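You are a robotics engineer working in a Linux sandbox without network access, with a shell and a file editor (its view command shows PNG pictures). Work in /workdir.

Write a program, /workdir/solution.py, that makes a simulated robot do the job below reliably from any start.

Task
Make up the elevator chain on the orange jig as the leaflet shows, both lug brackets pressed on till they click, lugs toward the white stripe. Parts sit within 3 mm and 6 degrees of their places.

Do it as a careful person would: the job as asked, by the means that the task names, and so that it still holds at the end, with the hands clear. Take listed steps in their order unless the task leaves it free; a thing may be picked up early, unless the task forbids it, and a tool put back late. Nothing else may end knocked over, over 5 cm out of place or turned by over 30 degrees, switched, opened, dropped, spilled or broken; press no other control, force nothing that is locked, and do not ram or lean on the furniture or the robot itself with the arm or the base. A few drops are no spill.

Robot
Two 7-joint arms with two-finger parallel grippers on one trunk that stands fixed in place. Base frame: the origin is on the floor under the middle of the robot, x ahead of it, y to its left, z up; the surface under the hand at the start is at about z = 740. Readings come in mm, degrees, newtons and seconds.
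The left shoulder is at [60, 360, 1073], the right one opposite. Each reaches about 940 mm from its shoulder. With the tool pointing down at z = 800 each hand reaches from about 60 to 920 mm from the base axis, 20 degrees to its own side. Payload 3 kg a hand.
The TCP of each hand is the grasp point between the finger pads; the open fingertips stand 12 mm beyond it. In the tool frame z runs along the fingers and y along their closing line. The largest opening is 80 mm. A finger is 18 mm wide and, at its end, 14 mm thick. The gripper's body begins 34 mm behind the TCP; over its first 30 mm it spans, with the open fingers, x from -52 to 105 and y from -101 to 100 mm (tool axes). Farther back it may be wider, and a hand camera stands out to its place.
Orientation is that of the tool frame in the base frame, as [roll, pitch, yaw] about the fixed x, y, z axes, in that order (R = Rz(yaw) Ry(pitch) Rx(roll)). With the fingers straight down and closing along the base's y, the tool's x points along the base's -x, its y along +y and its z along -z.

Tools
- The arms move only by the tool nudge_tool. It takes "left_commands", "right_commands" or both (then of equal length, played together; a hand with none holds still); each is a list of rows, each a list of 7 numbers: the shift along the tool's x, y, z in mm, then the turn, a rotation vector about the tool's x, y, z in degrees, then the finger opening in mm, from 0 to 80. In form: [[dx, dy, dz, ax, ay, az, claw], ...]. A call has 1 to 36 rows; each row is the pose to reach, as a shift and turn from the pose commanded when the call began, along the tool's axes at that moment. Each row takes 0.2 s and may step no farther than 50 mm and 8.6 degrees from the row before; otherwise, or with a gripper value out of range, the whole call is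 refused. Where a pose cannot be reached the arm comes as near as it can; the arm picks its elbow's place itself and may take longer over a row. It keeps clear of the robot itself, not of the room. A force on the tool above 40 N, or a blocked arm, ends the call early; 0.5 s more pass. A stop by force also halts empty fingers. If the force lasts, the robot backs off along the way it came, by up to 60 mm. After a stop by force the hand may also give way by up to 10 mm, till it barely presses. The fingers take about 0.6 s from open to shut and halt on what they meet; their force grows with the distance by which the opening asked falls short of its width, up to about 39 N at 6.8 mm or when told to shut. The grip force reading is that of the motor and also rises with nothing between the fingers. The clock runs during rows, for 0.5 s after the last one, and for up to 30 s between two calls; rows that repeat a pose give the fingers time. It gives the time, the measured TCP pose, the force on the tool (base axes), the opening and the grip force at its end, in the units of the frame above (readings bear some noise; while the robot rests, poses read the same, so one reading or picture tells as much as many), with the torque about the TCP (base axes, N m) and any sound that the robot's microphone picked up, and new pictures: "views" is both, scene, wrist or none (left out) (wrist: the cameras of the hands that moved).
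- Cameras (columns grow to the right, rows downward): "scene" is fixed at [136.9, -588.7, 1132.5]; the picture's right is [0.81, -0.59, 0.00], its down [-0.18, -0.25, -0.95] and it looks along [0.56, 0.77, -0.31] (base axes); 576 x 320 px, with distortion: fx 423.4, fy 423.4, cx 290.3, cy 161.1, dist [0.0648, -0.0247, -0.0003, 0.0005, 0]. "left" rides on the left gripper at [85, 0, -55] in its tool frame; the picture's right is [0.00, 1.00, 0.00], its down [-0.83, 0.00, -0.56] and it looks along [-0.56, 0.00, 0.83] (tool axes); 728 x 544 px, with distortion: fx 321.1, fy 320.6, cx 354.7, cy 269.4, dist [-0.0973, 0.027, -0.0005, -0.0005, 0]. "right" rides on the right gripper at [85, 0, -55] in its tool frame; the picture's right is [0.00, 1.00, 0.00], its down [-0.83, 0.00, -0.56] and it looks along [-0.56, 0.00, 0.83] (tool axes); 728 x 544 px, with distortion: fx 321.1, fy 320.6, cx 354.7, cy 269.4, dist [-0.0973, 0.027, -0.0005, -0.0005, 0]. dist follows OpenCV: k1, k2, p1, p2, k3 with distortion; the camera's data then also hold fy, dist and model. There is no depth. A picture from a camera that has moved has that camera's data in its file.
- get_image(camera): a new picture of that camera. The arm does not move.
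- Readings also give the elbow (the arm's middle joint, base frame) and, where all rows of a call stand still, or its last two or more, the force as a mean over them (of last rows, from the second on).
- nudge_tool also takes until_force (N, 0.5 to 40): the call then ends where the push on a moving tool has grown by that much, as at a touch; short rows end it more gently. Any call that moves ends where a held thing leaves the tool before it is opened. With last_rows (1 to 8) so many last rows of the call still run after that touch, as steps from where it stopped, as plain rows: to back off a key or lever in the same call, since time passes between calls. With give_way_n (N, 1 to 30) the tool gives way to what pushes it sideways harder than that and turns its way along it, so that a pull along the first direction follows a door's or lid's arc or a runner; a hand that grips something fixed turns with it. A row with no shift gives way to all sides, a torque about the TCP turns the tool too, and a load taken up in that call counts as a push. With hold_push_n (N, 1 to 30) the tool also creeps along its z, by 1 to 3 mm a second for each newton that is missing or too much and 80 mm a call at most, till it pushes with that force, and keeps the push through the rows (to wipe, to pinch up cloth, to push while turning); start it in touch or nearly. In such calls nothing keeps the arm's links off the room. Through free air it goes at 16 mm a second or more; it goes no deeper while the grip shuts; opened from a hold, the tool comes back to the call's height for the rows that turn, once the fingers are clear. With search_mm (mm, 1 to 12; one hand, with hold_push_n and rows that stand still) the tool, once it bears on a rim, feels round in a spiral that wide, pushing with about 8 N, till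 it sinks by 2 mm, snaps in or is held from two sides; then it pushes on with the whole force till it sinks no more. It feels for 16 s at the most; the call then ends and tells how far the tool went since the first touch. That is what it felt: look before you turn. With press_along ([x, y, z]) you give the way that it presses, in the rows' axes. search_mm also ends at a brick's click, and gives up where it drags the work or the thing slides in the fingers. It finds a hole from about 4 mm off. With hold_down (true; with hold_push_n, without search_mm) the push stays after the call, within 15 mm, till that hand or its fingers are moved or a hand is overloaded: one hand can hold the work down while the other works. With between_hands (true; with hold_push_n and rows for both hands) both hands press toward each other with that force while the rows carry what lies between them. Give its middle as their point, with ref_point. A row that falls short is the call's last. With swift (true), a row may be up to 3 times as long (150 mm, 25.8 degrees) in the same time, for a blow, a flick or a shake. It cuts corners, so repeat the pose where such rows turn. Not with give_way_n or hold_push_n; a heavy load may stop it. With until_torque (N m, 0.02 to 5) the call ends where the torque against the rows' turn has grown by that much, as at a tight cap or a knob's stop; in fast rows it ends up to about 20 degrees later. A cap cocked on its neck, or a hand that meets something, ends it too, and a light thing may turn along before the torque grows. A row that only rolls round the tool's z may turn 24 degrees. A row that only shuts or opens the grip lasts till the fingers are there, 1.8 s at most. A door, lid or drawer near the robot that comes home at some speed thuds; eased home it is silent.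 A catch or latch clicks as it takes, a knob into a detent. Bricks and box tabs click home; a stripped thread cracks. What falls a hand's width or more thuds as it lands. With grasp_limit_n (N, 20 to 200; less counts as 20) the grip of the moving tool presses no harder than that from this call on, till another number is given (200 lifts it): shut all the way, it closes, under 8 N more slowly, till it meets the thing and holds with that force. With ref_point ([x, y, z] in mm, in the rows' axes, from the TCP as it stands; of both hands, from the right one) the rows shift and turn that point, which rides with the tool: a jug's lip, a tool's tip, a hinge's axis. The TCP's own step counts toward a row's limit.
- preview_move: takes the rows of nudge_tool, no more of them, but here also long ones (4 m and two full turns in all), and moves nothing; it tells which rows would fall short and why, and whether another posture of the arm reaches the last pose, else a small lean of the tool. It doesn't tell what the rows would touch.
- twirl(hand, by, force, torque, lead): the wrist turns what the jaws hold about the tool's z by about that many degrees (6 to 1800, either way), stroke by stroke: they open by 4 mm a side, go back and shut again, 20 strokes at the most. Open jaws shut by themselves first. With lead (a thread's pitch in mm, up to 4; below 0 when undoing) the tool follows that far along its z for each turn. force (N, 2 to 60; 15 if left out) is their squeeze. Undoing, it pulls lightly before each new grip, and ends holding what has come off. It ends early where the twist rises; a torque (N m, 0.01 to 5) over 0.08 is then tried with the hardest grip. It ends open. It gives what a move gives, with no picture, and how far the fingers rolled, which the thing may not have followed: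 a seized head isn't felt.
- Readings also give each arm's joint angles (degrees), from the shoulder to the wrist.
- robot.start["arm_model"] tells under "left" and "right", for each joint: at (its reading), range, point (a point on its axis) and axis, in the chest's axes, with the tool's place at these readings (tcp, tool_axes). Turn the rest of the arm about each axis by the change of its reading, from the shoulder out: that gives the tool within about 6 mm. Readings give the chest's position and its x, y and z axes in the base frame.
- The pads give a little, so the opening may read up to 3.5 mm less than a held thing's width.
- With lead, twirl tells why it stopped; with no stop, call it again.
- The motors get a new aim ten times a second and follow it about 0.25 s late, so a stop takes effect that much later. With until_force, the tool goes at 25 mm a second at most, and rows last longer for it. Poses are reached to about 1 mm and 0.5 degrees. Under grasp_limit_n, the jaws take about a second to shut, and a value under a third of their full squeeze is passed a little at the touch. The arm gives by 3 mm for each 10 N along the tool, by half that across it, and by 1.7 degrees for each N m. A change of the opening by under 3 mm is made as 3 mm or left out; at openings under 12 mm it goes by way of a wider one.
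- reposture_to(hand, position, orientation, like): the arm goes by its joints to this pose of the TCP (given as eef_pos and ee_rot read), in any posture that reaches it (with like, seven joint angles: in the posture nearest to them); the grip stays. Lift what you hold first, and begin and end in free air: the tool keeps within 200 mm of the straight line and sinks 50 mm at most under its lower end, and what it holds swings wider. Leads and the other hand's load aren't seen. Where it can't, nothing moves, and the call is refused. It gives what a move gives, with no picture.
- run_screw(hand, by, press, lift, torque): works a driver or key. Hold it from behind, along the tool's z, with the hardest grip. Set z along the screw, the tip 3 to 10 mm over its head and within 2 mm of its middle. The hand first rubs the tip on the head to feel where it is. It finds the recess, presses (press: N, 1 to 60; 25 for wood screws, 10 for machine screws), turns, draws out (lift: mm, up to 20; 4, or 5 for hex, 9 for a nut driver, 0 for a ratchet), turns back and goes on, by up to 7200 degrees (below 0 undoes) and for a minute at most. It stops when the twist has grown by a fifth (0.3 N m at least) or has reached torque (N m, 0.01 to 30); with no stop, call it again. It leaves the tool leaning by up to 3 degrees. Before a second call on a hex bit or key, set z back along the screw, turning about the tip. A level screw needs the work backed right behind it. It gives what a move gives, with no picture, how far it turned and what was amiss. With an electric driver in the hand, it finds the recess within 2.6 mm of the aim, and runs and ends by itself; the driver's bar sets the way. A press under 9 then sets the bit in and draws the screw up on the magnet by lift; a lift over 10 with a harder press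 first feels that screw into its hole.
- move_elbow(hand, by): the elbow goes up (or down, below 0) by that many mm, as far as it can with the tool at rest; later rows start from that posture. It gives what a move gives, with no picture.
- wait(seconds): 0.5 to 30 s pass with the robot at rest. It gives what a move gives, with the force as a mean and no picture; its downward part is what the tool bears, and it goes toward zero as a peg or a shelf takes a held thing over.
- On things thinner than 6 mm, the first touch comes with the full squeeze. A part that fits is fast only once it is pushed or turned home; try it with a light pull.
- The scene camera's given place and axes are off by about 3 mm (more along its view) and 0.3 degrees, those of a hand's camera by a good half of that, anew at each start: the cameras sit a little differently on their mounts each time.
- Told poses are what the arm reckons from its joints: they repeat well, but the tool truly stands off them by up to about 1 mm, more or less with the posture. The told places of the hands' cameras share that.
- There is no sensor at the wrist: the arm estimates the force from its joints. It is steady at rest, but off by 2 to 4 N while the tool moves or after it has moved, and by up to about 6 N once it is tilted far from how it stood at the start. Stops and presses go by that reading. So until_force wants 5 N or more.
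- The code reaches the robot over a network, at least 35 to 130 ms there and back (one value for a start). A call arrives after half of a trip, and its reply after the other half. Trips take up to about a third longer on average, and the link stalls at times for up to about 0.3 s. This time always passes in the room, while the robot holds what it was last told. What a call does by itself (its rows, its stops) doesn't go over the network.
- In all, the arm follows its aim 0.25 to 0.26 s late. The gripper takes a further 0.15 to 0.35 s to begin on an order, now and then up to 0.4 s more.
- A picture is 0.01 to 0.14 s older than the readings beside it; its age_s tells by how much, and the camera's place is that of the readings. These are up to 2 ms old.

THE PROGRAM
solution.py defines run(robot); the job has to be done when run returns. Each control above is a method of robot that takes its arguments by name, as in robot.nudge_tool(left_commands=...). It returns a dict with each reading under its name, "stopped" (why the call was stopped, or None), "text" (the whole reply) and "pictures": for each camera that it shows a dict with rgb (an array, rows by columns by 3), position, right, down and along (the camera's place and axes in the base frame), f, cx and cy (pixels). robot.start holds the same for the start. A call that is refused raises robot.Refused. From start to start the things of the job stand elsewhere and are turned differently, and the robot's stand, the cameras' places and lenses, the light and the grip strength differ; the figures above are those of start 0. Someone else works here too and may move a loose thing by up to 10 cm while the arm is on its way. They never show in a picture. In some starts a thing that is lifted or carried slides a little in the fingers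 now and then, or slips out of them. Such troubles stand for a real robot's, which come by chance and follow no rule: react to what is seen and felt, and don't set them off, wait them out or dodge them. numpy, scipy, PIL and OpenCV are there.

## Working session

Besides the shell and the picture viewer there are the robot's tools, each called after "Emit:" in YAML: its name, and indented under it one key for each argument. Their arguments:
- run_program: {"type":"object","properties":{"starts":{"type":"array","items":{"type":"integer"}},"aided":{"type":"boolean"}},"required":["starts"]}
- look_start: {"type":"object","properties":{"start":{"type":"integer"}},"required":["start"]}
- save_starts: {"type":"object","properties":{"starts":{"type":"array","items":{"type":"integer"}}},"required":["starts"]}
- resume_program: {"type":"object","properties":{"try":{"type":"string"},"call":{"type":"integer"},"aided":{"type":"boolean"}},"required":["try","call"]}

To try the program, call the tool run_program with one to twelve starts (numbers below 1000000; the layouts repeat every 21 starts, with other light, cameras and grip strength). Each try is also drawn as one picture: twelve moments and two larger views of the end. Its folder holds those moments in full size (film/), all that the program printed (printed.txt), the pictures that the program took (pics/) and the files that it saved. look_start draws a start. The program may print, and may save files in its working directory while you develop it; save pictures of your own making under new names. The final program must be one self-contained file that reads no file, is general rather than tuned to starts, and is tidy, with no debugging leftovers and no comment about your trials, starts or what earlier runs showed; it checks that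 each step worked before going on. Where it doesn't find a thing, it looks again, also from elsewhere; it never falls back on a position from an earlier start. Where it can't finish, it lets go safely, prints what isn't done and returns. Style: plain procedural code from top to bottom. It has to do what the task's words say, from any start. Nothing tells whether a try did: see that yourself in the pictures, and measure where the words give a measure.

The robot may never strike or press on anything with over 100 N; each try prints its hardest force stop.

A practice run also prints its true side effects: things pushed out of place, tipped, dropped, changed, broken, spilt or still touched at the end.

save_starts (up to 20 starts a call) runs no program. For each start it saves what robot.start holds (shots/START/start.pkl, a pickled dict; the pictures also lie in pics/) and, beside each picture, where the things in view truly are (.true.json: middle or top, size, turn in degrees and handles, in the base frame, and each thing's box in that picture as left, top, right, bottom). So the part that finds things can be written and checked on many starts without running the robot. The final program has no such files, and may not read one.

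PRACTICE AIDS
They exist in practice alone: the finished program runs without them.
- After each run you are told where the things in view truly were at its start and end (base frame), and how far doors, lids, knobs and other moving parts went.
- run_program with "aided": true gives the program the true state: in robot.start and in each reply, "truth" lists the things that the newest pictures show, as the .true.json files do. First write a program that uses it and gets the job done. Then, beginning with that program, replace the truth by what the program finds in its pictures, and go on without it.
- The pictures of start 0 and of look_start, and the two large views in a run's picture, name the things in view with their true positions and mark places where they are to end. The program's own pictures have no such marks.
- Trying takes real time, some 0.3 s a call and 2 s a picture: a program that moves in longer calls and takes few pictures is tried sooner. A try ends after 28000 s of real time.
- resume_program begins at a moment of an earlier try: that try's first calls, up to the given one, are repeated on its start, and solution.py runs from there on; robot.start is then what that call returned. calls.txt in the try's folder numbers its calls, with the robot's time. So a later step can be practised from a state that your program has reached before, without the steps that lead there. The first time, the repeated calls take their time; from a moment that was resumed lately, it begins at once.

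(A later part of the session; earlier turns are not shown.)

Emit:
run_program:
  starts: [0]

```text
start 0: the program ran to its end; ended at 113 s after 103 calls; force stops 0; side effects: none; picture: runs/004_start0/film.png
truly, at the start (base frame, mm): pin link middle [816.0, 469.0, 764.0], turned 0.0 degrees; pin link middle [855.0, 215.0, 773.0], turned -41.0 degrees; bush link middle [571.0, 362.0, 768.0], turned -128.0 degrees; inner sidebar middle [704.0, -180.0, 768.0], turned -90.0 degrees; bush link middle [698.0, 462.0, 765.0], turned -49.0 degrees; inner sidebar middle [648.0, -180.0, 768.0], turned -90.0 degrees; bush link middle [544.0, 38.0, 754.0], turned 93.0 degrees; inner sidebar middle [690.0, -50.0, 768.0], turned -90.0 degrees; chain roller middle [855.0, 94.0, 763.0], turned 143.0 degrees; chain roller middle [551.0, 185.0, 757.0], turned 102.0 degrees; chain roller middle [699.0, 249.0, 763.0], turned -61.0 degrees; chain roller middle [845.0, -40.0, 763.0], turned 95.0 degrees; chain roller middle [554.0, -118.0, 758.0], turned 103.0 degrees; chain roller middle [602.0, -35.0, 763.0], turned 119.0 degrees; lug bracket middle [825.0, -180.0, 781.0], turned -90.0 degrees; lug bracket middle [763.0, -180.0, 781.0], turned -90.0 degrees
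truly, at the end (base frame, mm): pin link middle [855.0, 215.0, 773.0], turned -41.0 degrees; bush link middle [571.0, 362.0, 768.0], turned -128.0 degrees; inner sidebar middle [704.0, -180.0, 768.0], turned -90.0 degrees; bush link middle [698.0, 462.0, 765.0], turned -49.0 degrees; inner sidebar middle [648.0, -180.0, 768.0], turned -90.0 degrees; bush link middle [544.0, 38.0, 754.0], turned 93.0 degrees; inner sidebar middle [690.0, -50.0, 768.0], turned -90.0 degrees; chain roller middle [855.0, 94.0, 763.0], turned 143.0 degrees; chain roller middle [551.0, 185.0, 757.0], turned 102.0 degrees; chain roller middle [699.0, 249.0, 763.0], turned -61.0 degrees; chain roller middle [845.0, -40.0, 763.0], turned 95.0 degrees; chain roller middle [554.0, -118.0, 758.0], turned 103.0 degrees; chain roller middle [602.0, -35.0, 763.0], turned 119.0 degrees; lug bracket middle [825.0, -180.0, 781.0], turned -90.0 degrees; lug bracket middle [763.0, -180.0, 781.0], turned -90.0 degrees; chain board middle [720.0, 90.0, 753.0], turned -90.0 degrees
0 [571.1, 362.1, 840.4] None
1 [570.8, 361.6, 830.0] None
2 [571.0, 361.9, 830.2] None
3 [609.2, 362.1, 839.4] None
4 [680.9, 250.1, 829.5] None
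5 [680.3, 249.0, 830.1] None
6 [779.5, 259.6, 830.6] None
7 [780.7, 260.1, 829.9] None
8 [779.1, 259.7, 829.9] None
9 [780.1, 260.1, 829.6] None
10 [780.4, 260.1, 829.4] None
11 [779.8, 120.6, 830.4] None
12 [780.4, -0.3, 829.8] None
13 [849.2, 214.9, 841.4] None
14 [850.0, 215.0, 839.6] None
15 [816.1, 467.1, 840.1] None
16 [697.8, 463.2, 839.8] None
17 [550.1, 186.7, 829.6] None
18 [543.1, 37.5, 829.5] None
19 [551.4, 183.7, 830.2] None
0 [779.2, -48.7, 829.2] None
1 [780.4, -49.7, 829.9] None
2 [779.7, -51.1, 830.1] None
3 [780.7, -49.5, 829.9] None
4 [779.1, -50.0, 830.3] None
5 [779.8, -179.7, 840.4] None
6 [689.9, -180.1, 819.9] None
7 [689.6, -49.8, 819.9] None
60 60.1 0.1
40 40.0 0.0
29 29.0 0.0
15 15.0 0.1
0 0.0 30.8
{'stopped': None, 'text': 'right hand would fall short: row 1 (row 1: the arm is stretched; short by 175.0 mm and 0.0 degrees; no clear posture reaches the last pose from here)', 'right hand would fall short': 'row 1 (row 1: the arm is stretched; short by 175.0 mm and 0.0 degrees; no clear posture reaches the last pose from here)', 'pictures': {}}
{'stopped': None, 'text': 'every row is in reach', 'every row is in reach': '', 'pictures': {}}
```

```bash
cd /workdir/runs/004_start0; python3 -c "
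import cv2,numpy as np
for k,ns in enumerate([['l0','l1','l2','l3'],['l15','l16','l17','l18'],['f1','f2','f3','f4']]):
    ims=[cv2.imread(n+'.png')[::-1,::-1] for n in ns]
    cv2.imwrite(f'/tmp/m{k}.png',np.vstack([np.hstack(ims[:2]),np.hstack(ims[2:])]))
"
```

```text
(no output)
```

View /tmp/m0.png

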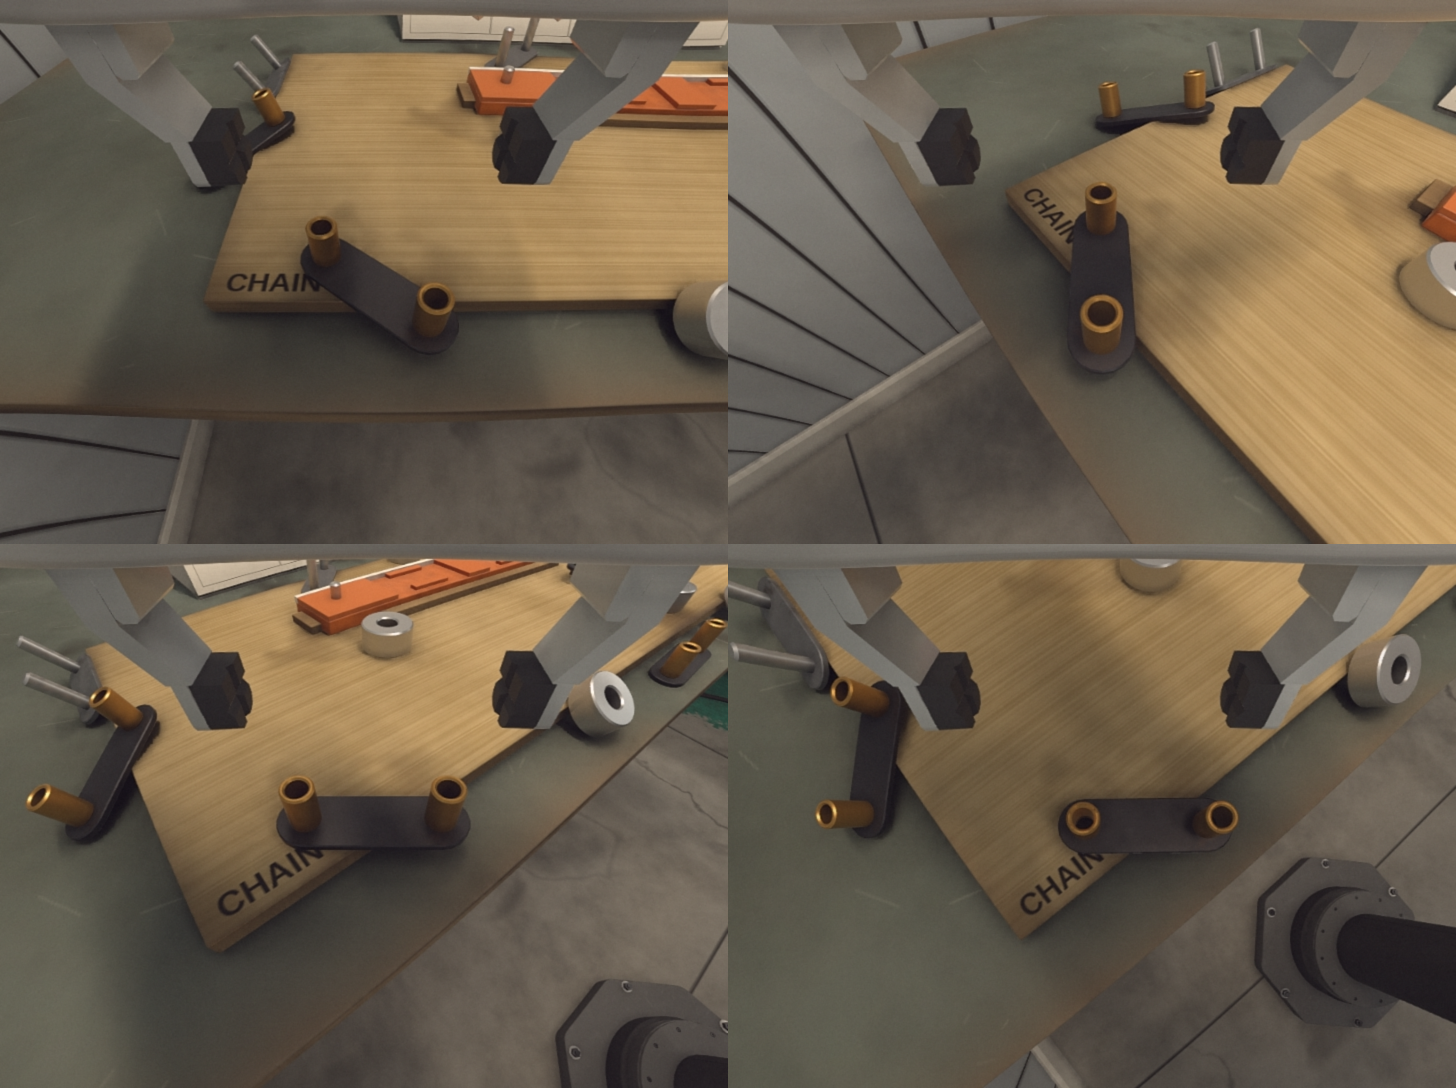

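View /tmp/m1.png

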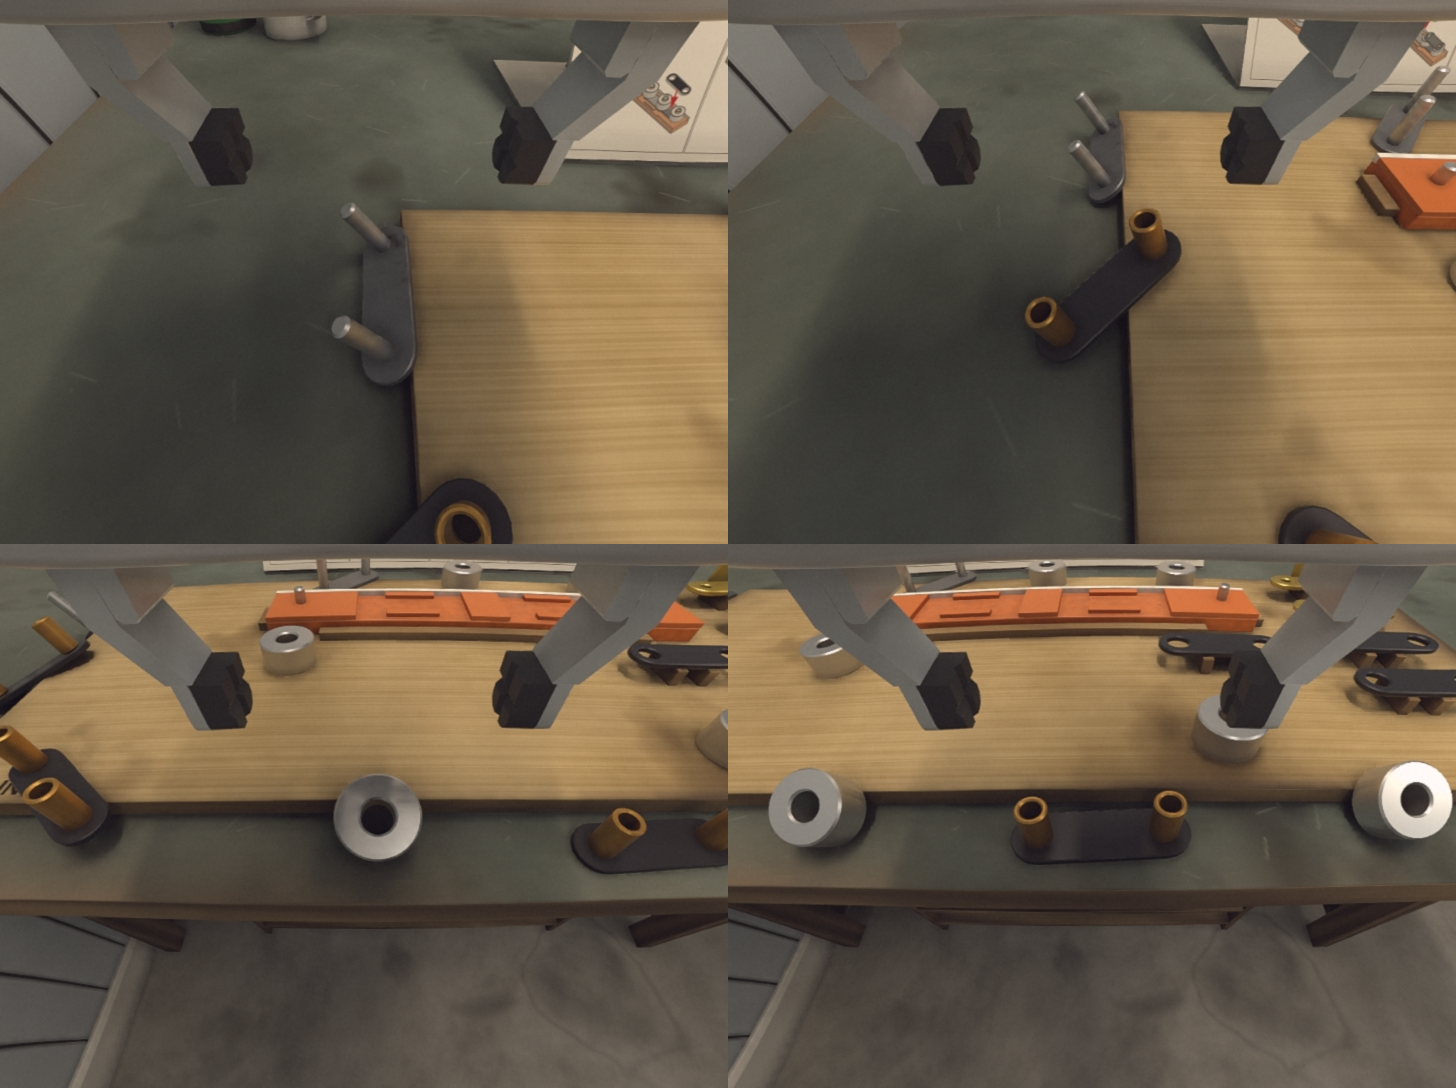

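View /tmp/m2.png

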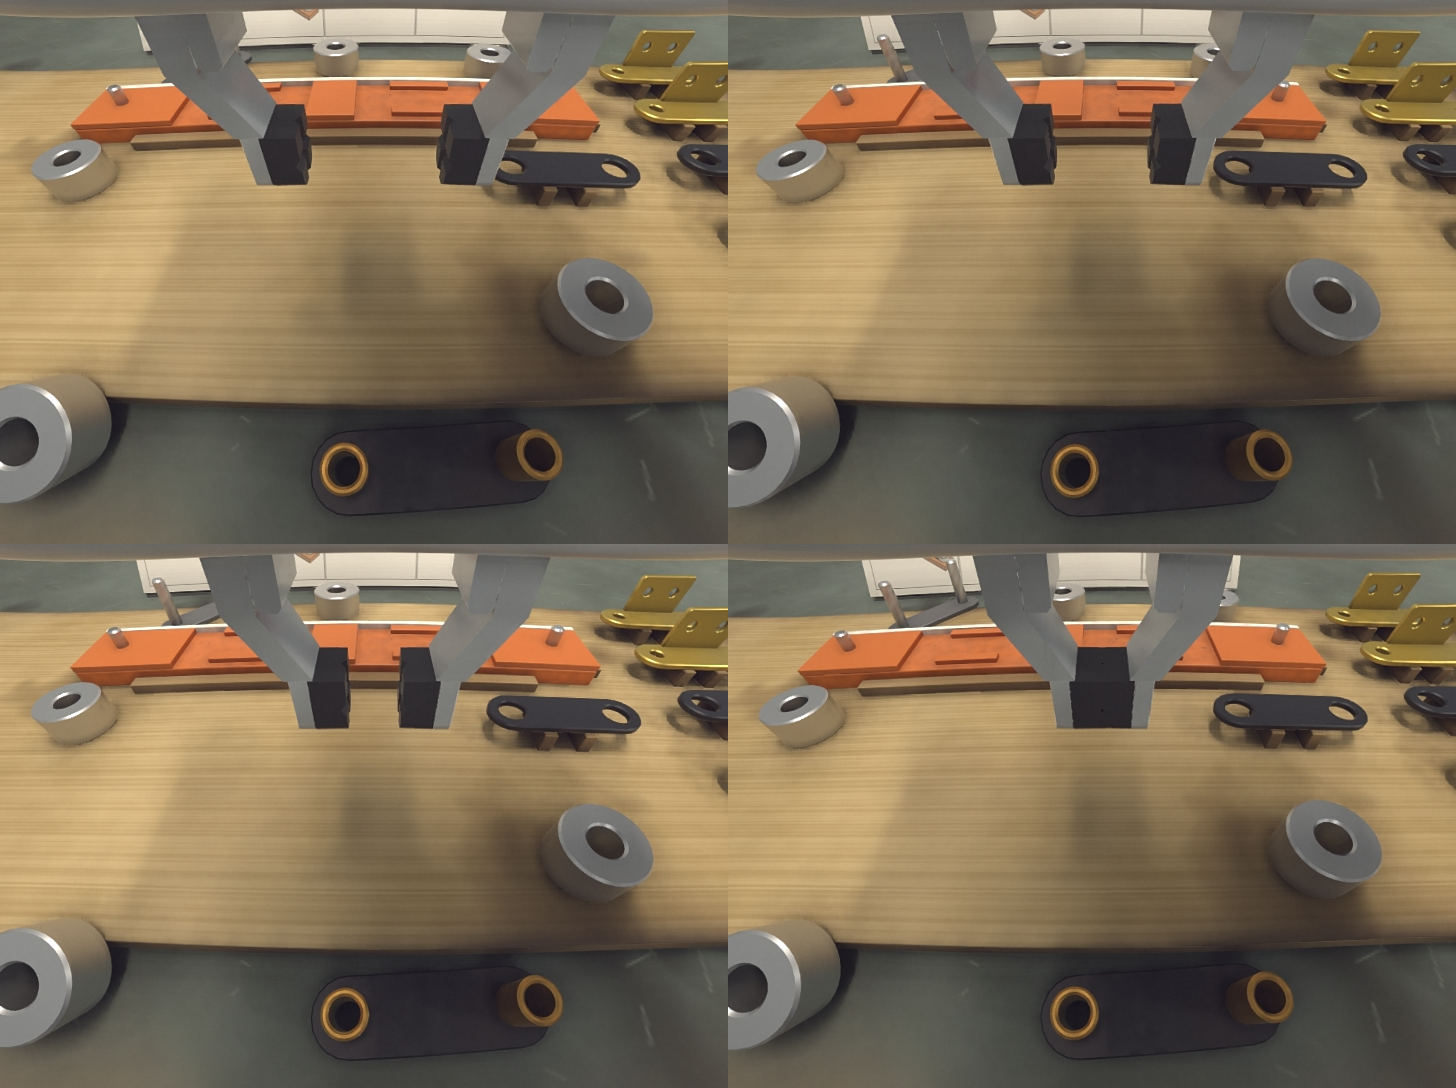

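```bash
cd /workdir; cat > dev/cam.py <<'E'
import numpy as np, cv2, pickle
from scipy.spatial.transform import Rotation as Rot
np.set_printoptions(suppress=True,linewidth=200,precision=2)
def load(path,hand=None):
    D=pickle.load(open(path,'rb')); p=D['pic']; r=D['r']
    hand=hand or ('left' if path.split('/')[-1][0]=='l' else 'right')
    v=dict(p); v['R']=np.array([p['right'],p['down'],p['along']]).T; v['p']=np.array(p['position'],float)
    v['tR']=Rot.from_euler('xyz',r[hand+'_ee_rot'],degrees=True).as_matrix(); v['tp']=np.array(r[hand+'_eef_pos'],float); v['hand']=hand; v['open']=r[hand+'_opening']
    return v
def project(v,P):
    q=(P-v['p'])@v['R']; z=np.maximum(q[...,2],1); x=q[...,0]/z; y=q[...,1]/z
    k1,k2,p1,p2,k3=v['dist']; r2=x*x+y*y; g=1+r2*(k1+r2*(k2+r2*k3))
    return np.stack([v['f']*(x*g+2*p1*x*y+p2*(r2+2*x*x))+v['cx'],v['fy']*(y*g+p1*(r2+2*y*y)+2*p2*x*y)+v['cy']],-1)
def ortho(v,xr,yr,z,s):
    # picture: up=+x, left=+y
    X,Y=np.meshgrid(np.arange(xr[1],xr[0],-1/s),np.arange(yr[1],yr[0],-1/s),indexing='ij')
    uv=project(v,np.stack([X,Y,0*X+z],-1)).astype(np.float32)
    return cv2.remap(v['rgb'][...,::-1],uv[...,0],uv[...,1],cv2.INTER_CUBIC)
def grid(im,xr,yr,s,step=10):
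    for x in range(int(np.ceil(xr[0]/step))*step,int(xr[1]),step):
        r=int(round((xr[1]-x)*s)); cv2.line(im,(0,r),(12,r),(255,255,255)); cv2.putText(im,str(x),(14,r+4),0,0.35,(255,255,255))
        for y in range(int(np.ceil(yr[0]/step))*step,int(yr[1]),step): cv2.circle(im,(int(round((yr[1]-y)*s)),r),1,(255,255,0),-1)
    for y in range(int(np.ceil(yr[0]/step))*step,int(yr[1]),step):
        c=int(round((yr[1]-y)*s)); cv2.line(im,(c,0),(c,8),(255,255,255)); cv2.putText(im,str(y),(c-10,20),0,0.35,(255,255,255))
    return im
E
cat > /tmp/c.py <<'E'
import sys; sys.path.insert(0,'dev')
from cam import *
xr=(725,825);ims=[]
for f,yr in [('runs/003_start0/l6.pkl',(90,310)),('runs/003_start0/l7.pkl',(10,230)),('runs/003_start0/r5.pkl',(-120,100))]:
    v=load(f); ims.append(grid(ortho(v,xr,yr,770,6),xr,yr,6))
cv2.imwrite('/tmp/m.png',np.vstack(ims))
E
python3 /tmp/c.py
```

```text
(no output)
```

View /tmp/m.png

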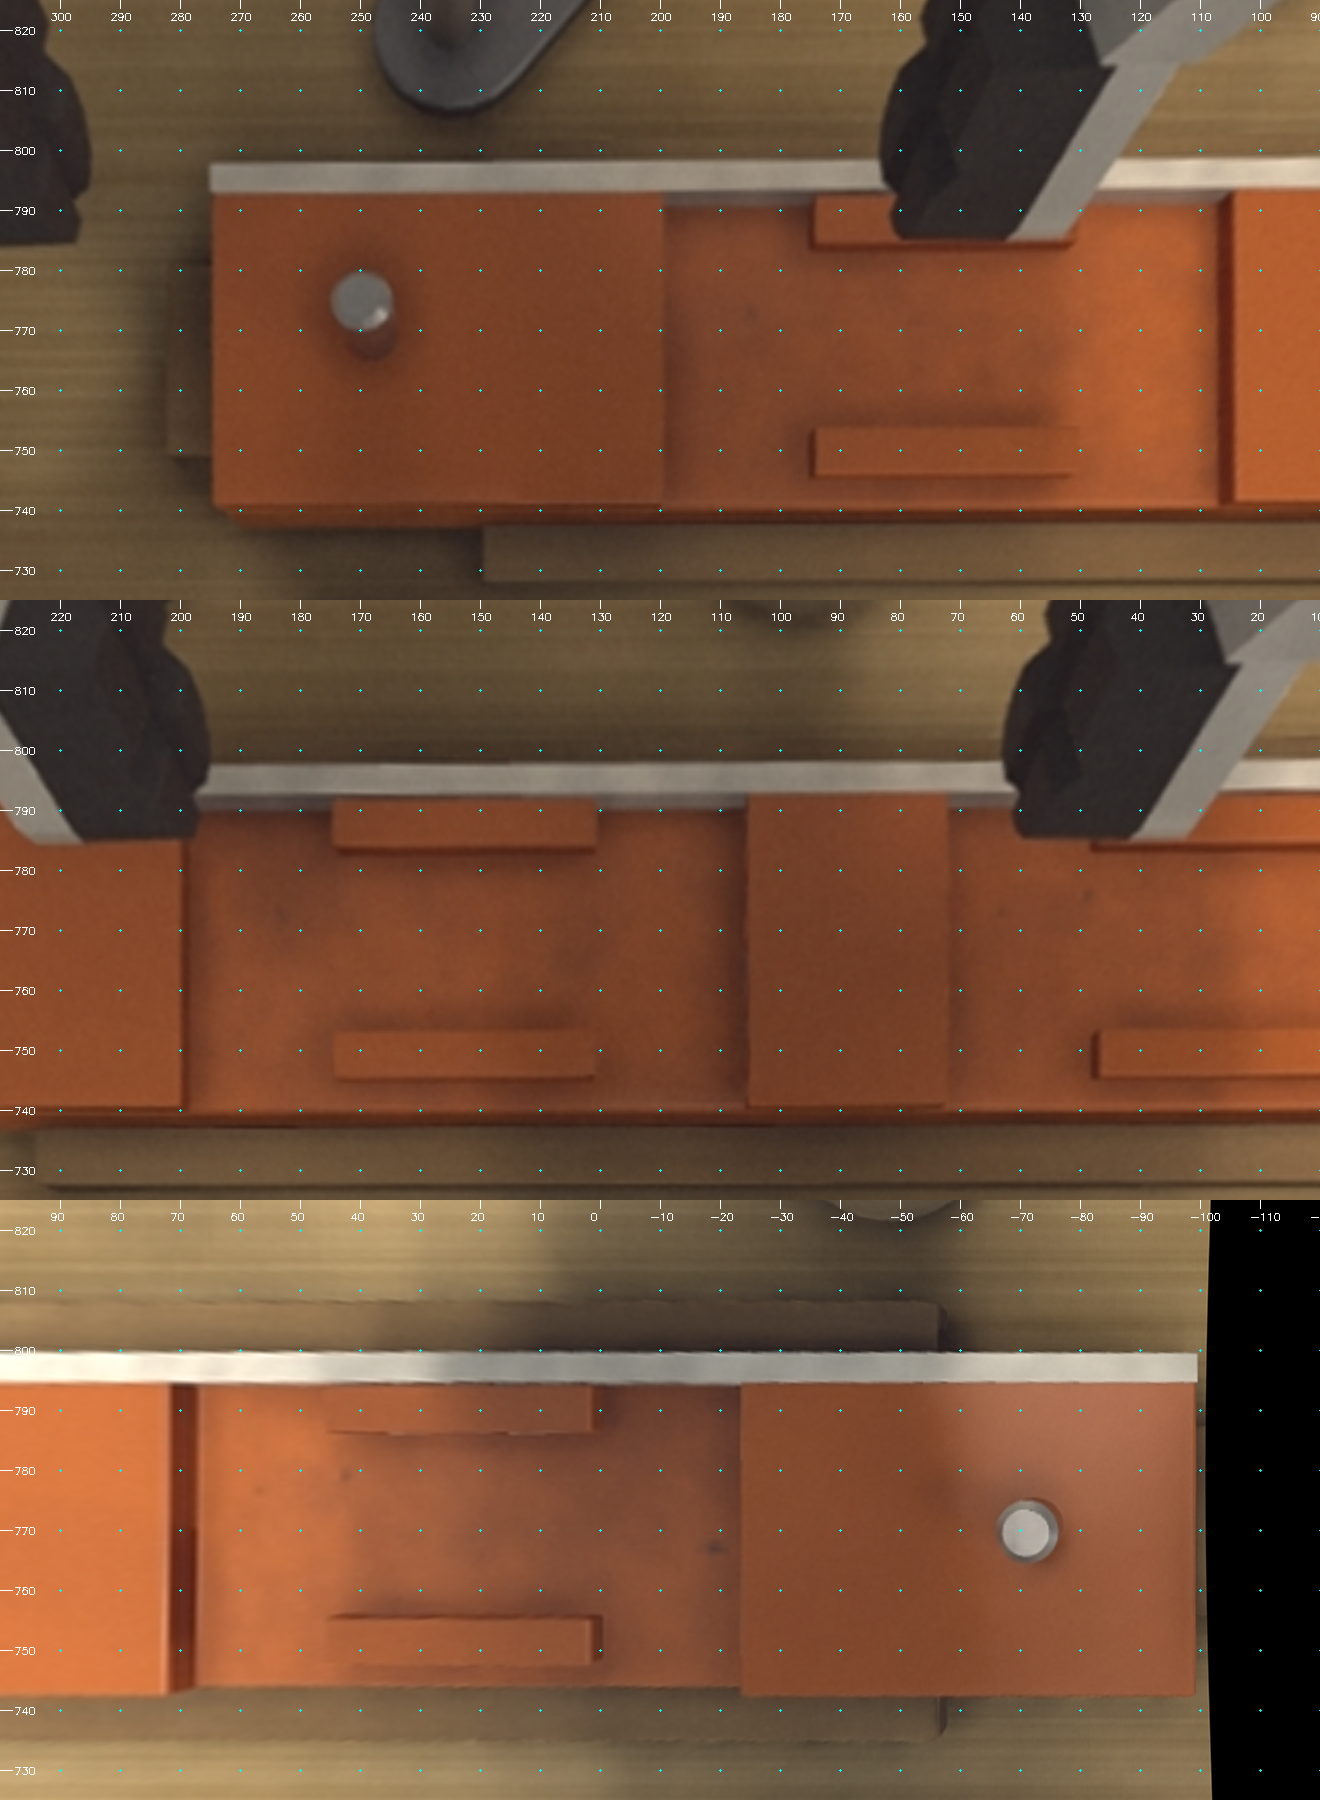

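```bash
cd /workdir; cat > dev/fit0.py <<'E'
from cam import *
from scipy.optimize import least_squares
def arc(cx,cy,r,z,a0=0,a1=360,n=None,step=2.0):
    n=n or max(6,int(np.radians(a1-a0)*r/step))
    a=np.radians(a0+(np.arange(n)+.5)*(a1-a0)/n)
    return np.c_[cx+r*np.cos(a),cy+r*np.sin(a),0*a+z,-np.sin(a),np.cos(a),0*a]
def line(a,b,n=None,step=2.5):
    a=np.array(a,float);b=np.array(b,float);L=np.linalg.norm(b-a);n=n or max(2,int(L/step))
    return np.c_[a+(b-a)*((np.arange(n)+.5)/n)[:,None],np.tile((b-a)/L,(n,1))]
def stadium(h,r,z):
    return [arc(h,0,r,z,-90,90,18),arc(-h,0,r,z,90,270,18),line([-h,r,z],[h,r,z],24),line([-h,-r,z],[h,-r,z],24)]
def rect(x0,x1,y0,y1,z,n=(16,10)):
    return [line([x0,y0,z],[x1,y0,z],n[0]),line([x0,y1,z],[x1,y1,z],n[0]),line([x0,y0,z],[x0,y1,z],n[1]),line([x1,y0,z],[x1,y1,z],n[1])]
def model(kind,d):
    h=d['pitch']/2; r=d['w']/2; t=d['t']
    if kind=='roller':
        R,ri,H=d['rr'],d['rri'],d['rh']
        return dict(edges=np.vstack([arc(0,0,R-d['rc'],H-d['rc'],n=60),arc(0,0,R,d['rc'],n=60),arc(0,0,ri+d['rc'],H-d['rc'],n=28)]),cyl=[(0,0,R-d['rc'],0,H-d['rc'])],side=[(0,0,R,1,H-1)],box=[],hole=[(0,0,ri+d['rc'])])
    if kind=='jig':
        L,W,H,a,b=d['jl'],d['jw'],d['jh'],d['ja'],d['jb']
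        E=rect(-a,a,-W,d['js'],H,(10,16))+rect(b,L,-W,d['js'],H,(24,16))+rect(-L,-b,-W,d['js'],H,(24,16))+[line([-L,W,H+d['jsh']],[L,W,H+d['jsh']],100)]
        B=[(-a,a,-W,W,0,H),(b,L,-W,W,0,H),(-L,-b,-W,W,0,H),(-L,L,-W,W,0,H-4)]
        for sx in (-1,1):
            E+=[arc(sx*5*h,0,d['pr']-d['pc'],d['jp']-d['pc'],n=20)]
            for sy in (-1,1):
                y0,y1=sorted([sy*d['jr0'],sy*d['jr1']]); E+=rect(sx*2*h-d['jrl'],sx*2*h+d['jrl'],y0,y1,d['jrh'],(14,3)); B+=[(sx*2*h-d['jrl'],sx*2*h+d['jrl'],y0,y1,0,d['jrh'])]
        return dict(edges=np.vstack(E),cyl=[(s*5*h,0,d['pr']-d['pc'],0,d['jp']-d['pc']) for s in(-1,1)],side=[(s*5*h,0,d['pr'],H+1,d['jp']-1) for s in(-1,1)],box=B,hole=[])
    E=stadium(h,r,t)+stadium(h,r,0); cyl=[(s*h,0,r,0,t) for s in(-1,1)]; box=[(-h,h,-r,r,0,t)]; hole=[]; side=[]
    for s in (-1,1):
        if kind=='pin':
            E+=[arc(s*h,0,d['pr']-d['pc'],d['ph']-d['pc'],n=20),arc(s*h,0,d['pr'],t,n=20)]; cyl+=[(s*h,0,d['pr']-d['pc'],t,d['ph']-d['pc'])]; side+=[(s*h,0,d['pr'],t+1,d['ph']-1.5)]
        if kind=='bush':
            E+=[arc(s*h,0,d['br']-d['bc'],d['bh']-d['bc'],n=28),arc(s*h,0,d['br'],t,n=28),arc(s*h,0,d['bri'],d['bh']-d['bc'],n=20)]; cyl+=[(s*h,0,d['br']-d['bc'],t,d['bh']-d['bc'])]; side+=[(s*h,0,d['br'],t+1,d['bh']-1.5)]; hole+=[(s*h,0,d['bri'])]
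        if kind in('bar','lug'):
            q=d[kind+'r']; E+=[arc(s*h,0,q,t,n=24),arc(s*h,0,q,0,n=24)]; hole+=[(s*h,0,q)]
    if kind=='lug':
        a,y0,y1,H=d['ll'],d['ly0'],d['ly1'],d['lh']
        E+=rect(-a+1,a-1,y0,y1,H,(16,2))+[line([s*a,y,t+1],[s*a,y,H-2],8) for s in(-1,1) for y in(y0,y1)]+[line([-a,y0,t],[a,y0,t],16)]; box+=[(-a,a,y0,y1,t,H)]
    return dict(edges=np.vstack(E),cyl=cyl,side=side,box=box,hole=hole)
def hidden(m,P,eye,eps=.15):
    D=eye-P; D=D/np.linalg.norm(D,axis=1,keepdims=True); D[np.abs(D)<1e-9]=1e-9
    out=np.zeros(len(P),bool)
    def span(lo,hi,k):
        a=(lo+eps-P[:,k])/D[:,k]; b=(hi-eps-P[:,k])/D[:,k]; return np.minimum(a,b),np.maximum(a,b)
    def inhole(t0,t1):
        o=np.zeros(len(P),bool)
        for cx,cy,r in m['hole']:
            o|=np.all([np.hypot(P[:,0]+t*D[:,0]-cx,P[:,1]+t*D[:,1]-cy)<r+eps for t in(t0,t1)],0)
        return o
    for cx,cy,r,z0,z1 in m['cyl']:
        t0,t1=span(z0,z1,2); t0=np.maximum(t0,0)
        t=np.clip(((cx-P[:,0])*D[:,0]+(cy-P[:,1])*D[:,1])/(D[:,0]**2+D[:,1]**2),t0,t1)
        out|=(t1>t0)&(np.hypot(P[:,0]+t*D[:,0]-cx,P[:,1]+t*D[:,1]-cy)<r-eps)&~inhole(t0,t1)
    for b in m['box']:
        s=[span(b[2*k],b[2*k+1],k) for k in range(3)]
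        t0=np.maximum(np.max([a for a,_ in s],0),0); t1=np.min([a for _,a in s],0)
        out|=(t1>t0)&~inhole(t0,t1)
    return out
def outline(m,eye):
    E=[m['edges']]
    for cx,cy,r,z0,z1 in m['side']:
        d=eye[:2]-[cx,cy]; a=np.arctan2(d[1],d[0]); b=np.arccos(min(1,r/np.hypot(*d)))
        for s in(-1,1):
            x,y=cx+r*np.cos(a+s*b),cy+r*np.sin(a+s*b); E.append(line([x,y,z0],[x,y,z1],10))
    return np.vstack(E)
def fingers(o):
    B=[]
    for y0,y1,z0,z1,w in [(-1,15,-11,13,10),(4,22,-18,-11,12),(8,30,-26,-18,12),(0,36,-60,-26,13)]:
        B+=[(-w,w,o/2+y0,o/2+y1,z0,z1),(-w,w,-o/2-y1,-o/2-y0,z0,z1)]
    return dict(cyl=[],hole=[],box=B+[(-32,32,-100,100,-100,-33)])
def prep(v):
    v['img']=cv2.GaussianBlur(np.log(v['rgb'].astype(np.float32)+25),(0,0),.7); return v
def match(v,m,R,p,reach):
    eye=(v['p']-p)@R; E=outline(m,eye); P=E[:,:3]@R.T+p; T=E[:,3:]@R.T
    uv=project(v,P); tv=project(v,P+.1*T)-uv; L=np.linalg.norm(tv,axis=1); tv/=L[:,None]+1e-9; n=np.c_[-tv[:,1],tv[:,0]]
    q=(P-v['p'])@v['R']
    ok=~hidden(m,E[:,:3],eye)&~hidden(fingers(v['open']),(P-v['tp'])@v['tR'],np.array([85,0,-55.]))&(uv[:,0]>5)&(uv[:,0]<722)&(uv[:,1]>5)&(uv[:,1]<525)&(q[:,2]>np.hypot(q[:,0],q[:,1])*.6)
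    s=np.arange(-reach-1,reach+1.01,.5)
    prof=0
    for k in(-1,0,1):
        g=(uv[:,None]+n[:,None]*s[None,:,None]+k*tv[:,None]).astype(np.float32); prof=prof+cv2.remap(v['img'],g[...,0],g[...,1],cv2.INTER_CUBIC,borderMode=cv2.BORDER_REPLICATE)/3
    mag=np.linalg.norm(prof[:,2:]-prof[:,:-2],axis=2); s=s[1:-1]
    a,b,c=mag[:,:-2],mag[:,1:-1],mag[:,2:]; s=s[1:-1]
    sc=np.where((b>=a)&(b>=c),np.sqrt(b),0)*np.exp(-.5*(s/(.7*reach))**2)
    j=sc.argmax(1); i=np.arange(len(j)); a,b,c=a[i,j],b[i,j],c[i,j]
    d=s[j]+.5*np.clip(.5*(a-c)/np.minimum(a-2*b+c,-1e-9),-.5,.5)
    w=np.where(ok&(sc[i,j]>0),b*b/(b*b+.05**2),0)
    return dict(ok=ok,w=w,n=n,at=uv+n*d[:,None],uv=uv,d=d)
def draw(v,ms,scale=3):
    im=cv2.resize(v['rgb'][...,::-1],None,fx=scale,fy=scale,interpolation=cv2.INTER_CUBIC)
    for M in ms:
        for u in M['uv'][M['ok']]: cv2.circle(im,tuple(np.round((u+.5)*scale-.5).astype(int)),1,(0,255,0),-1)
    return im
E
cat > dev/ba.py <<'E'
import sys,glob
from fit0 import *
mode=sys.argv[1]
d0=dict(pitch=63.5,w=28.6,t=4,rr=19.85,rri=7.6,rh=18.5,rc=.35,jl=186,jw=28,jh=16,ja=16.5,jb=110.5,js=23,jsh=0.2,pr=4.76,pc=.4,jp=28,jr0=15,jr1=23,jrl=22,jrh=15.5,ph=39,br=7.15,bri=5.2,bc=.3,bh=27,barr=7.8,lugr=5.2,ll=22,ly0=10.3,ly1=14.3,lh=30)
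free=[k for k in d0 if k not in('rc','pc','bc','pitch')]
V=[prep(load(f)) for f in sorted(glob.glob('../runs/004_start0/[lr]*.pkl'))+[f'../runs/003_start0/{n}.pkl' for n in 'l6 l7 r0 r1 r2 r3 r4 r5'.split()]]
O=[('jig',770,90,754,-90),('roller',699,249,754,0),('roller',845,-40,754,0),('roller',855,94,754,0),('roller',602,-35,754,0),('pin',855,215,754,-41),('bush',571,362,754,-128),('bush',544,38,740,93),('bar',704,-180,766,-90),('bar',648,-180,766,-90),('bar',690,-50,766,-90),('lug',825,-180,766,-90),('lug',763,-180,766,-90)]
for v in V: v['R0'],v['p0']=v['R'].copy(),v['p'].copy()
Rm=Rot.from_euler('xyz',[-34.2,0,90],degrees=True).as_matrix()
nd=len(free); no=len(O)
def unpack(x):
    d=dict(d0); 
    for k,a in zip(free,x): d[k]=d0[k]+a
    poses=[(Rot.from_euler('z',o[4]+x[nd+4*i+3],degrees=True).as_matrix(),np.array(o[1:4])+x[nd+4*i:nd+4*i+3]) for i,o in enumerate(O)]
    for j,v in enumerate(V):
        e=x[nd+4*no:][:12].reshape(2,6)[int(v['hand']=='right')]; f=x[nd+4*no+12:].reshape(-1,6)[j]
        R,p=(v['R0'],v['p0']) if mode=='cam' else (v['tR']@Rm,v['tp']+v['tR']@[85,0,-55])
        v['p']=p+v['tR']@e[:3]+f[:3]; v['R']=Rot.from_rotvec(f[3:],degrees=True).as_matrix()@R@Rot.from_rotvec(e[3:],degrees=True).as_matrix()
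    return d,poses
x=np.zeros(nd+4*no+12+6*len(V))
prior=np.r_[np.ones(nd)*.3,np.tile([1,1,1,1],no)*2,np.tile([.3]*3+[2]*3,2),np.tile([5]*3+[25]*3,len(V))]
for reach in (7,6,4,3,2.5,2,2):
    d,poses=unpack(x); M={k:model(k,d) for k in set(o[0] for o in O)}
    C=[]
    for j,v in enumerate(V):
        for i,o in enumerate(O):
            if np.linalg.norm(poses[i][1]-v['p'])>(330 if o[0]=='jig' else 200): continue
            c=match(v,M[o[0]],*poses[i],reach)
            if c['ok'].sum()>40: C.append((j,i,c))
    def res(x,only=None):
        d,poses=unpack(x); M={k:model(k,d) for k in set(o[0] for o in O)}; out=[]
        for j,i,c in C:
            v=V[j];R,p=poses[i]; E=outline(M[O[i][0]],(v['p']-p)@R)
            out.append((((project(v,E[:,:3]@R.T+p)-c['at'])*c['n']).sum(1))[c['ok']])
        return np.concatenate(out)
    w0=np.concatenate([c['w'][c['ok']] for _,_,c in C]); vi=np.concatenate([np.full(c['ok'].sum(),j) for j,_,c in C])
    r=res(x); J=np.zeros((len(r),len(x)))
    nb=nd+4*no+12
    for k in range(nb):
        y=x.copy();y[k]+=.01;J[:,k]=(res(y)-r)/.01
    for k in range(6):
        y=x.copy();y[nb+k::6]+=.01; J[np.arange(len(r)),nb+k+6*vi]=(res(y)-r)/.01
    dx=np.zeros(len(x))
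    for it in range(6):
        e=r+J@dx; w=w0/(1+(e/(reach*.3))**2)
        dx=-np.linalg.solve((J.T*w)@J+np.diag(prior**2),J.T@(w*r)+prior**2*x)
    x=x+dx; print(reach,len(r),np.median(np.abs(r+J@dx)[w0>.5]))
d,poses=unpack(x)
print({k:round(float(a),2) for k,a in d.items()})
for o,a in zip(O,x[nd:nd+4*no].reshape(-1,4)): print(o,a)
print(x[nd+4*no:][:12].reshape(2,6)); F=x[nb:].reshape(-1,6); print('view sd',F.std(0))
for v,f in zip(V,F): print(v['hand'],v['tp'],Rot.from_matrix(v['tR']).as_euler('xyz',degrees=True),f)
pickle.dump((d,poses,[(v['R'],v['p']) for v in V]),open('/tmp/ba.pkl','wb'))
M={k:model(k,d) for k in set(o[0] for o in O)}
for j,v in enumerate(V): cv2.imwrite(f'/tmp/ba{j}.png',draw(v,[match(v,M[O[i][0]],*poses[i],2) for jj,i,c in C if jj==j]))
E
cd dev; time python3 ba.py tool | grep -v "^left\|^right"; time python3 ba.py cam
```

```text
7 17412 0.6049203051918066
6 17859 0.44490214488515994
4 17864 0.3369349170931927
3 17697 0.26971128631402475
2.5 17576 0.24791697822484593
2 17454 0.23673564020533344
2 17424 0.2349760766601318
{'pitch': 63.5, 'w': 28.97, 't': 2.33, 'rr': 20.04, 'rri': 7.54, 'rh': 17.09, 'rc': 0.35, 'jl': 184.98, 'jw': 28.17, 'jh': 14.96, 'ja': 16.57, 'jb': 110.49, 'js': 23.34, 'jsh': 0.41, 'pr': 4.86, 'pc': 0.4, 'jp': 26.15, 'jr0': 15.31, 'jr1': 23.42, 'jrl': 21.92, 'jrh': 14.45, 'ph': 36.94, 'br': 7.72, 'bri': 5.02, 'bc': 0.3, 'bh': 25.81, 'barr': 7.96, 'lugr': 5.01, 'll': 21.61, 'ly0': 10.57, 'ly1': 14.61, 'lh': 28.56}
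('jig', 770, 90, 754, -90) [ 0.24 -0.26 -0.09 -0.05]
('roller', 699, 249, 754, 0) [ 0.2  -0.16  0.34 -0.  ]
('roller', 845, -40, 754, 0) [ 0.06 -0.31  0.26 -0.  ]
('roller', 855, 94, 754, 0) [0. 0. 0. 0.]
('roller', 602, -35, 754, 0) [-0.01 -0.21  0.61 -0.  ]
('pin', 855, 215, 754, -41) [ 0.22 -0.33  0.09  0.19]
('bush', 571, 362, 754, -128) [ 0.14 -0.14  0.19  0.04]
('bush', 544, 38, 740, 93) [ 0.17 -0.1   0.35 -0.08]
('bar', 704, -180, 766, -90) [-0.2  -0.32 -0.04 -0.03]
('bar', 648, -180, 766, -90) [-0.18 -0.27 -0.07 -0.06]
('bar', 690, -50, 766, -90) [-0.11 -0.21 -0.07 -0.06]
('lug', 825, -180, 766, -90) [-0.23 -0.32 -0.09 -0.15]
('lug', 763, -180, 766, -90) [-0.21 -0.36 -0.09 -0.05]
[[-0.67 -0.14  2.47 -0.07  0.06  0.2 ]
 [-3.31  0.43  3.95  0.03  0.04  0.03]]
view sd [0.09 0.12 0.08 0.01 0.01 0.02]
7 17450 0.657843390454647
6 17882 0.45594599487662946
4 17848 0.3317318864577039
3 17699 0.27396845259871716
2.5 17542 0.25240448545926886
2 17531 0.24162127391674385
2 17436 0.23555904198031974
{'pitch': 63.5, 'w': 28.99, 't': 2.32, 'rr': 20.04, 'rri': 7.55, 'rh': 17.14, 'rc': 0.35, 'jl': 185.02, 'jw': 28.18, 'jh': 15.01, 'ja': 16.57, 'jb': 110.52, 'js': 23.34, 'jsh': 0.38, 'pr': 4.87, 'pc': 0.4, 'jp': 26.22, 'jr0': 15.31, 'jr1': 23.44, 'jrl': 21.92, 'jrh': 14.49, 'ph': 37.0, 'br': 7.73, 'bri': 5.02, 'bc': 0.3, 'bh': 25.89, 'barr': 7.96, 'lugr': 5.01, 'll': 21.61, 'ly0': 10.59, 'ly1': 14.63, 'lh': 28.56}
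('jig', 770, 90, 754, -90) [-0.14 -0.63 -0.09  0.18]
('roller', 699, 249, 754, 0) [-0.82 -0.68  0.36  0.  ]
('roller', 845, -40, 754, 0) [ 0.22 -0.45  0.23 -0.  ]
('roller', 855, 94, 754, 0) [0. 0. 0. 0.]
('roller', 602, -35, 754, 0) [ 0.03 -1.13  0.77 -0.  ]
('pin', 855, 215, 754, -41) [-0.65 -0.37  0.07  0.4 ]
('bush', 571, 362, 754, -128) [-0.65 -0.51  0.    0.18]
('bush', 544, 38, 740, 93) [-0.6  -0.29  0.19  0.05]
('bar', 704, -180, 766, -90) [ 0.38 -0.99  0.12  0.16]
('bar', 648, -180, 766, -90) [ 0.38 -1.1   0.09  0.14]
('bar', 690, -50, 766, -90) [ 0.01 -0.88  0.08  0.13]
('lug', 825, -180, 766, -90) [ 0.43 -0.62  0.01  0.06]
('lug', 763, -180, 766, -90) [ 0.39 -0.84  0.06  0.17]
[[-1.04 -0.48  2.39 -0.04  0.23  0.04]
 [-3.22  0.3   3.35  0.03  0.18 -0.12]]
view sd [0.22 0.2  0.13 0.02 0.02 0.02]
left [571.  362.3 840.2] [180.   0. 180.] [-0.03 -0.14 -0.02 -0.01  0.   -0.01]
left [570.8 361.8 830. ] [-179.9   -0.1 -128.1] [ 0.09 -0.33 -0.06 -0.03 -0.01 -0.01]
left [780.4 259.8 830.1] [179.7   0.  -89.9] [ 0.24 -0.4   0.07 -0.03 -0.01 -0.02]
left [779.7 120.6 830. ] [179.9   0.2 179.8] [ 0.3  -0.1  -0.06  0.01 -0.02 -0.03]
left [780.5   0.  829.9] [-179.8   -0.2  179.9] [ 0.48 -0.22  0.03 -0.   -0.03  0.01]
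left [849.1 215.1 841.1] [ 179.9    0.1 -179.7] [ 0.17  0.06 -0.21  0.01 -0.01  0.01]
left [850.  215.1 839.3] [-179.9    0.   138.8] [ 0.13  0.28  0.02  0.02 -0.01  0.07]
left [816.  467.3 840.1] [-179.8    0.   179.9] [0. 0. 0. 0. 0. 0.]
left [698.  463.  840.1] [ 179.8   -0.1 -179.6] [0. 0. 0. 0. 0. 0.]
left [550.1 186.8 829.6] [179.9   0.1 180. ] [0. 0. 0. 0. 0. 0.]
left [543.2  37.9 829.6] [179.9   0.1 180. ] [ 0.1   0.05 -0.03  0.   -0.    0.  ]
left [551.7 183.4 830. ] [179.9   0.2  89.7] [ 0.02 -0.24 -0.02  0.01  0.02 -0.03]
left [571.  361.8 830.3] [179.8  -0.2 142.4] [ 0.04  0.19 -0.09  0.02 -0.    0.01]
left [609.7 361.8 839.7] [-179.8  -24.8  141.4] [ 0.21  0.1  -0.    0.02 -0.03  0.01]
left [680.7 249.6 829.5] [180.   0. 180.] [-0.01 -0.29  0.09 -0.01  0.01 -0.04]
left [680.2 249.3 829.8] [-179.7   -0.    90.4] [-0.    0.11  0.    0.01  0.04  0.  ]
left [779.5 259.5 830.7] [179.9  -0.1  89.9] [ 0.26  0.24 -0.01  0.01 -0.03  0.03]
left [780.6 259.9 829.9] [-180.     0.2  134.7] [-0.13  0.34 -0.2   0.04  0.01 -0.  ]
left [779.3 259.9 830.3] [ 179.8    0.1 -179.8] [-0.08 -0.04 -0.11  0.    0.02 -0.02]
left [780.1 259.9 829.8] [-179.9    0.1 -135. ] [-0.16 -0.15 -0.17 -0.01  0.01 -0.02]
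right [779.1 -48.9 830. ] [180.    0.  179.9] [-0.45  0.2   0.09  0.01  0.04  0.01]
right [780.3 -49.8 829.7] [-179.9   -0.1 -134.8] [-0.06  0.29  0.04  0.02  0.02  0.01]
right [779.4 -50.4 830.3] [-179.8    0.1  -90.1] [-0.09  0.31  0.06  0.03  0.    0.02]
right [780.7 -49.7 829.8] [-179.7   -0.2  135.3] [-0.39  0.19 -0.14  0.02  0.03 -0.01]
right [779.3 -50.  830. ] [179.9  -0.1  90. ] [-0.47  0.27 -0.39  0.06  0.05 -0.01]
right [ 779.9 -180.1  840.3] [-179.9    0.1  179.8] [ 0.04 -0.07 -0.    0.02 -0.   -0.  ]
right [ 689.8 -180.3  820. ] [-179.9    0.1  179.8] [ 0.   -0.23 -0.1  -0.01  0.02 -0.03]
right [689.6 -49.8 819.9] [ 179.8   -0.3 -179.7] [-0.41  0.04 -0.02  0.01  0.05 -0.  ]
left [759.5 229.5 840.3] [-180.   -20.3 -179.9] [ 0.15 -0.03  0.27 -0.01 -0.02  0.02]
left [759.1 129.9 840.9] [180.  -19.7 179.8] [ 0.5   0.11  0.27 -0.01 -0.07  0.03]
right [ 759.9 -179.7  851.1] [-179.7  -19.8 -180. ] [ 0.11  0.08  0.04 -0.01 -0.01  0.03]
right [ 660.4 -179.9  829.1] [ 179.6  -20.3 -179.8] [ 0.09 -0.21  0.15 -0.03 -0.02 -0.  ]
right [ 660.  -179.6  830.3] [-179.9   -0.1  -90. ] [-0.08  0.16  0.01  0.02  0.02 -0.01]
right [ 800.1 -180.2  831.1] [-179.9   -0.2  -90. ] [-0.02  0.44  0.    0.04 -0.01  0.01]
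right [700.  -50.6 831.2] [-180.     0.   -90.2] [-0.15  0.24 -0.09  0.02  0.02  0.02]
right [779.8  -0.3 831.1] [179.9   0.2 -90.1] [-0.21  0.09  0.28  0.06  0.01 -0.  ]
real	0m34.926s
user	0m33.848s
sys	0m5.346s

real	0m34.994s
user	0m37.427s
sys	0m2.571s
```

```bash
cd /workdir; python3 -c "
import cv2,numpy as np
def crop(j,x,y,w=240,h=160): return cv2.imread(f'/tmp/ba{j}.png')[y*3:(y+h)*3,x*3:(x+w)*3]
ims=[crop(12,250,200),crop(5,230,210),crop(14,240,170),crop(25,240,210),crop(26,240,170),crop(18,200,210)]
cv2.imwrite('/tmp/m.png',np.vstack([np.hstack(ims[i:i+2]) for i in (0,2,4)]))
"
```

```text
(no output)
```

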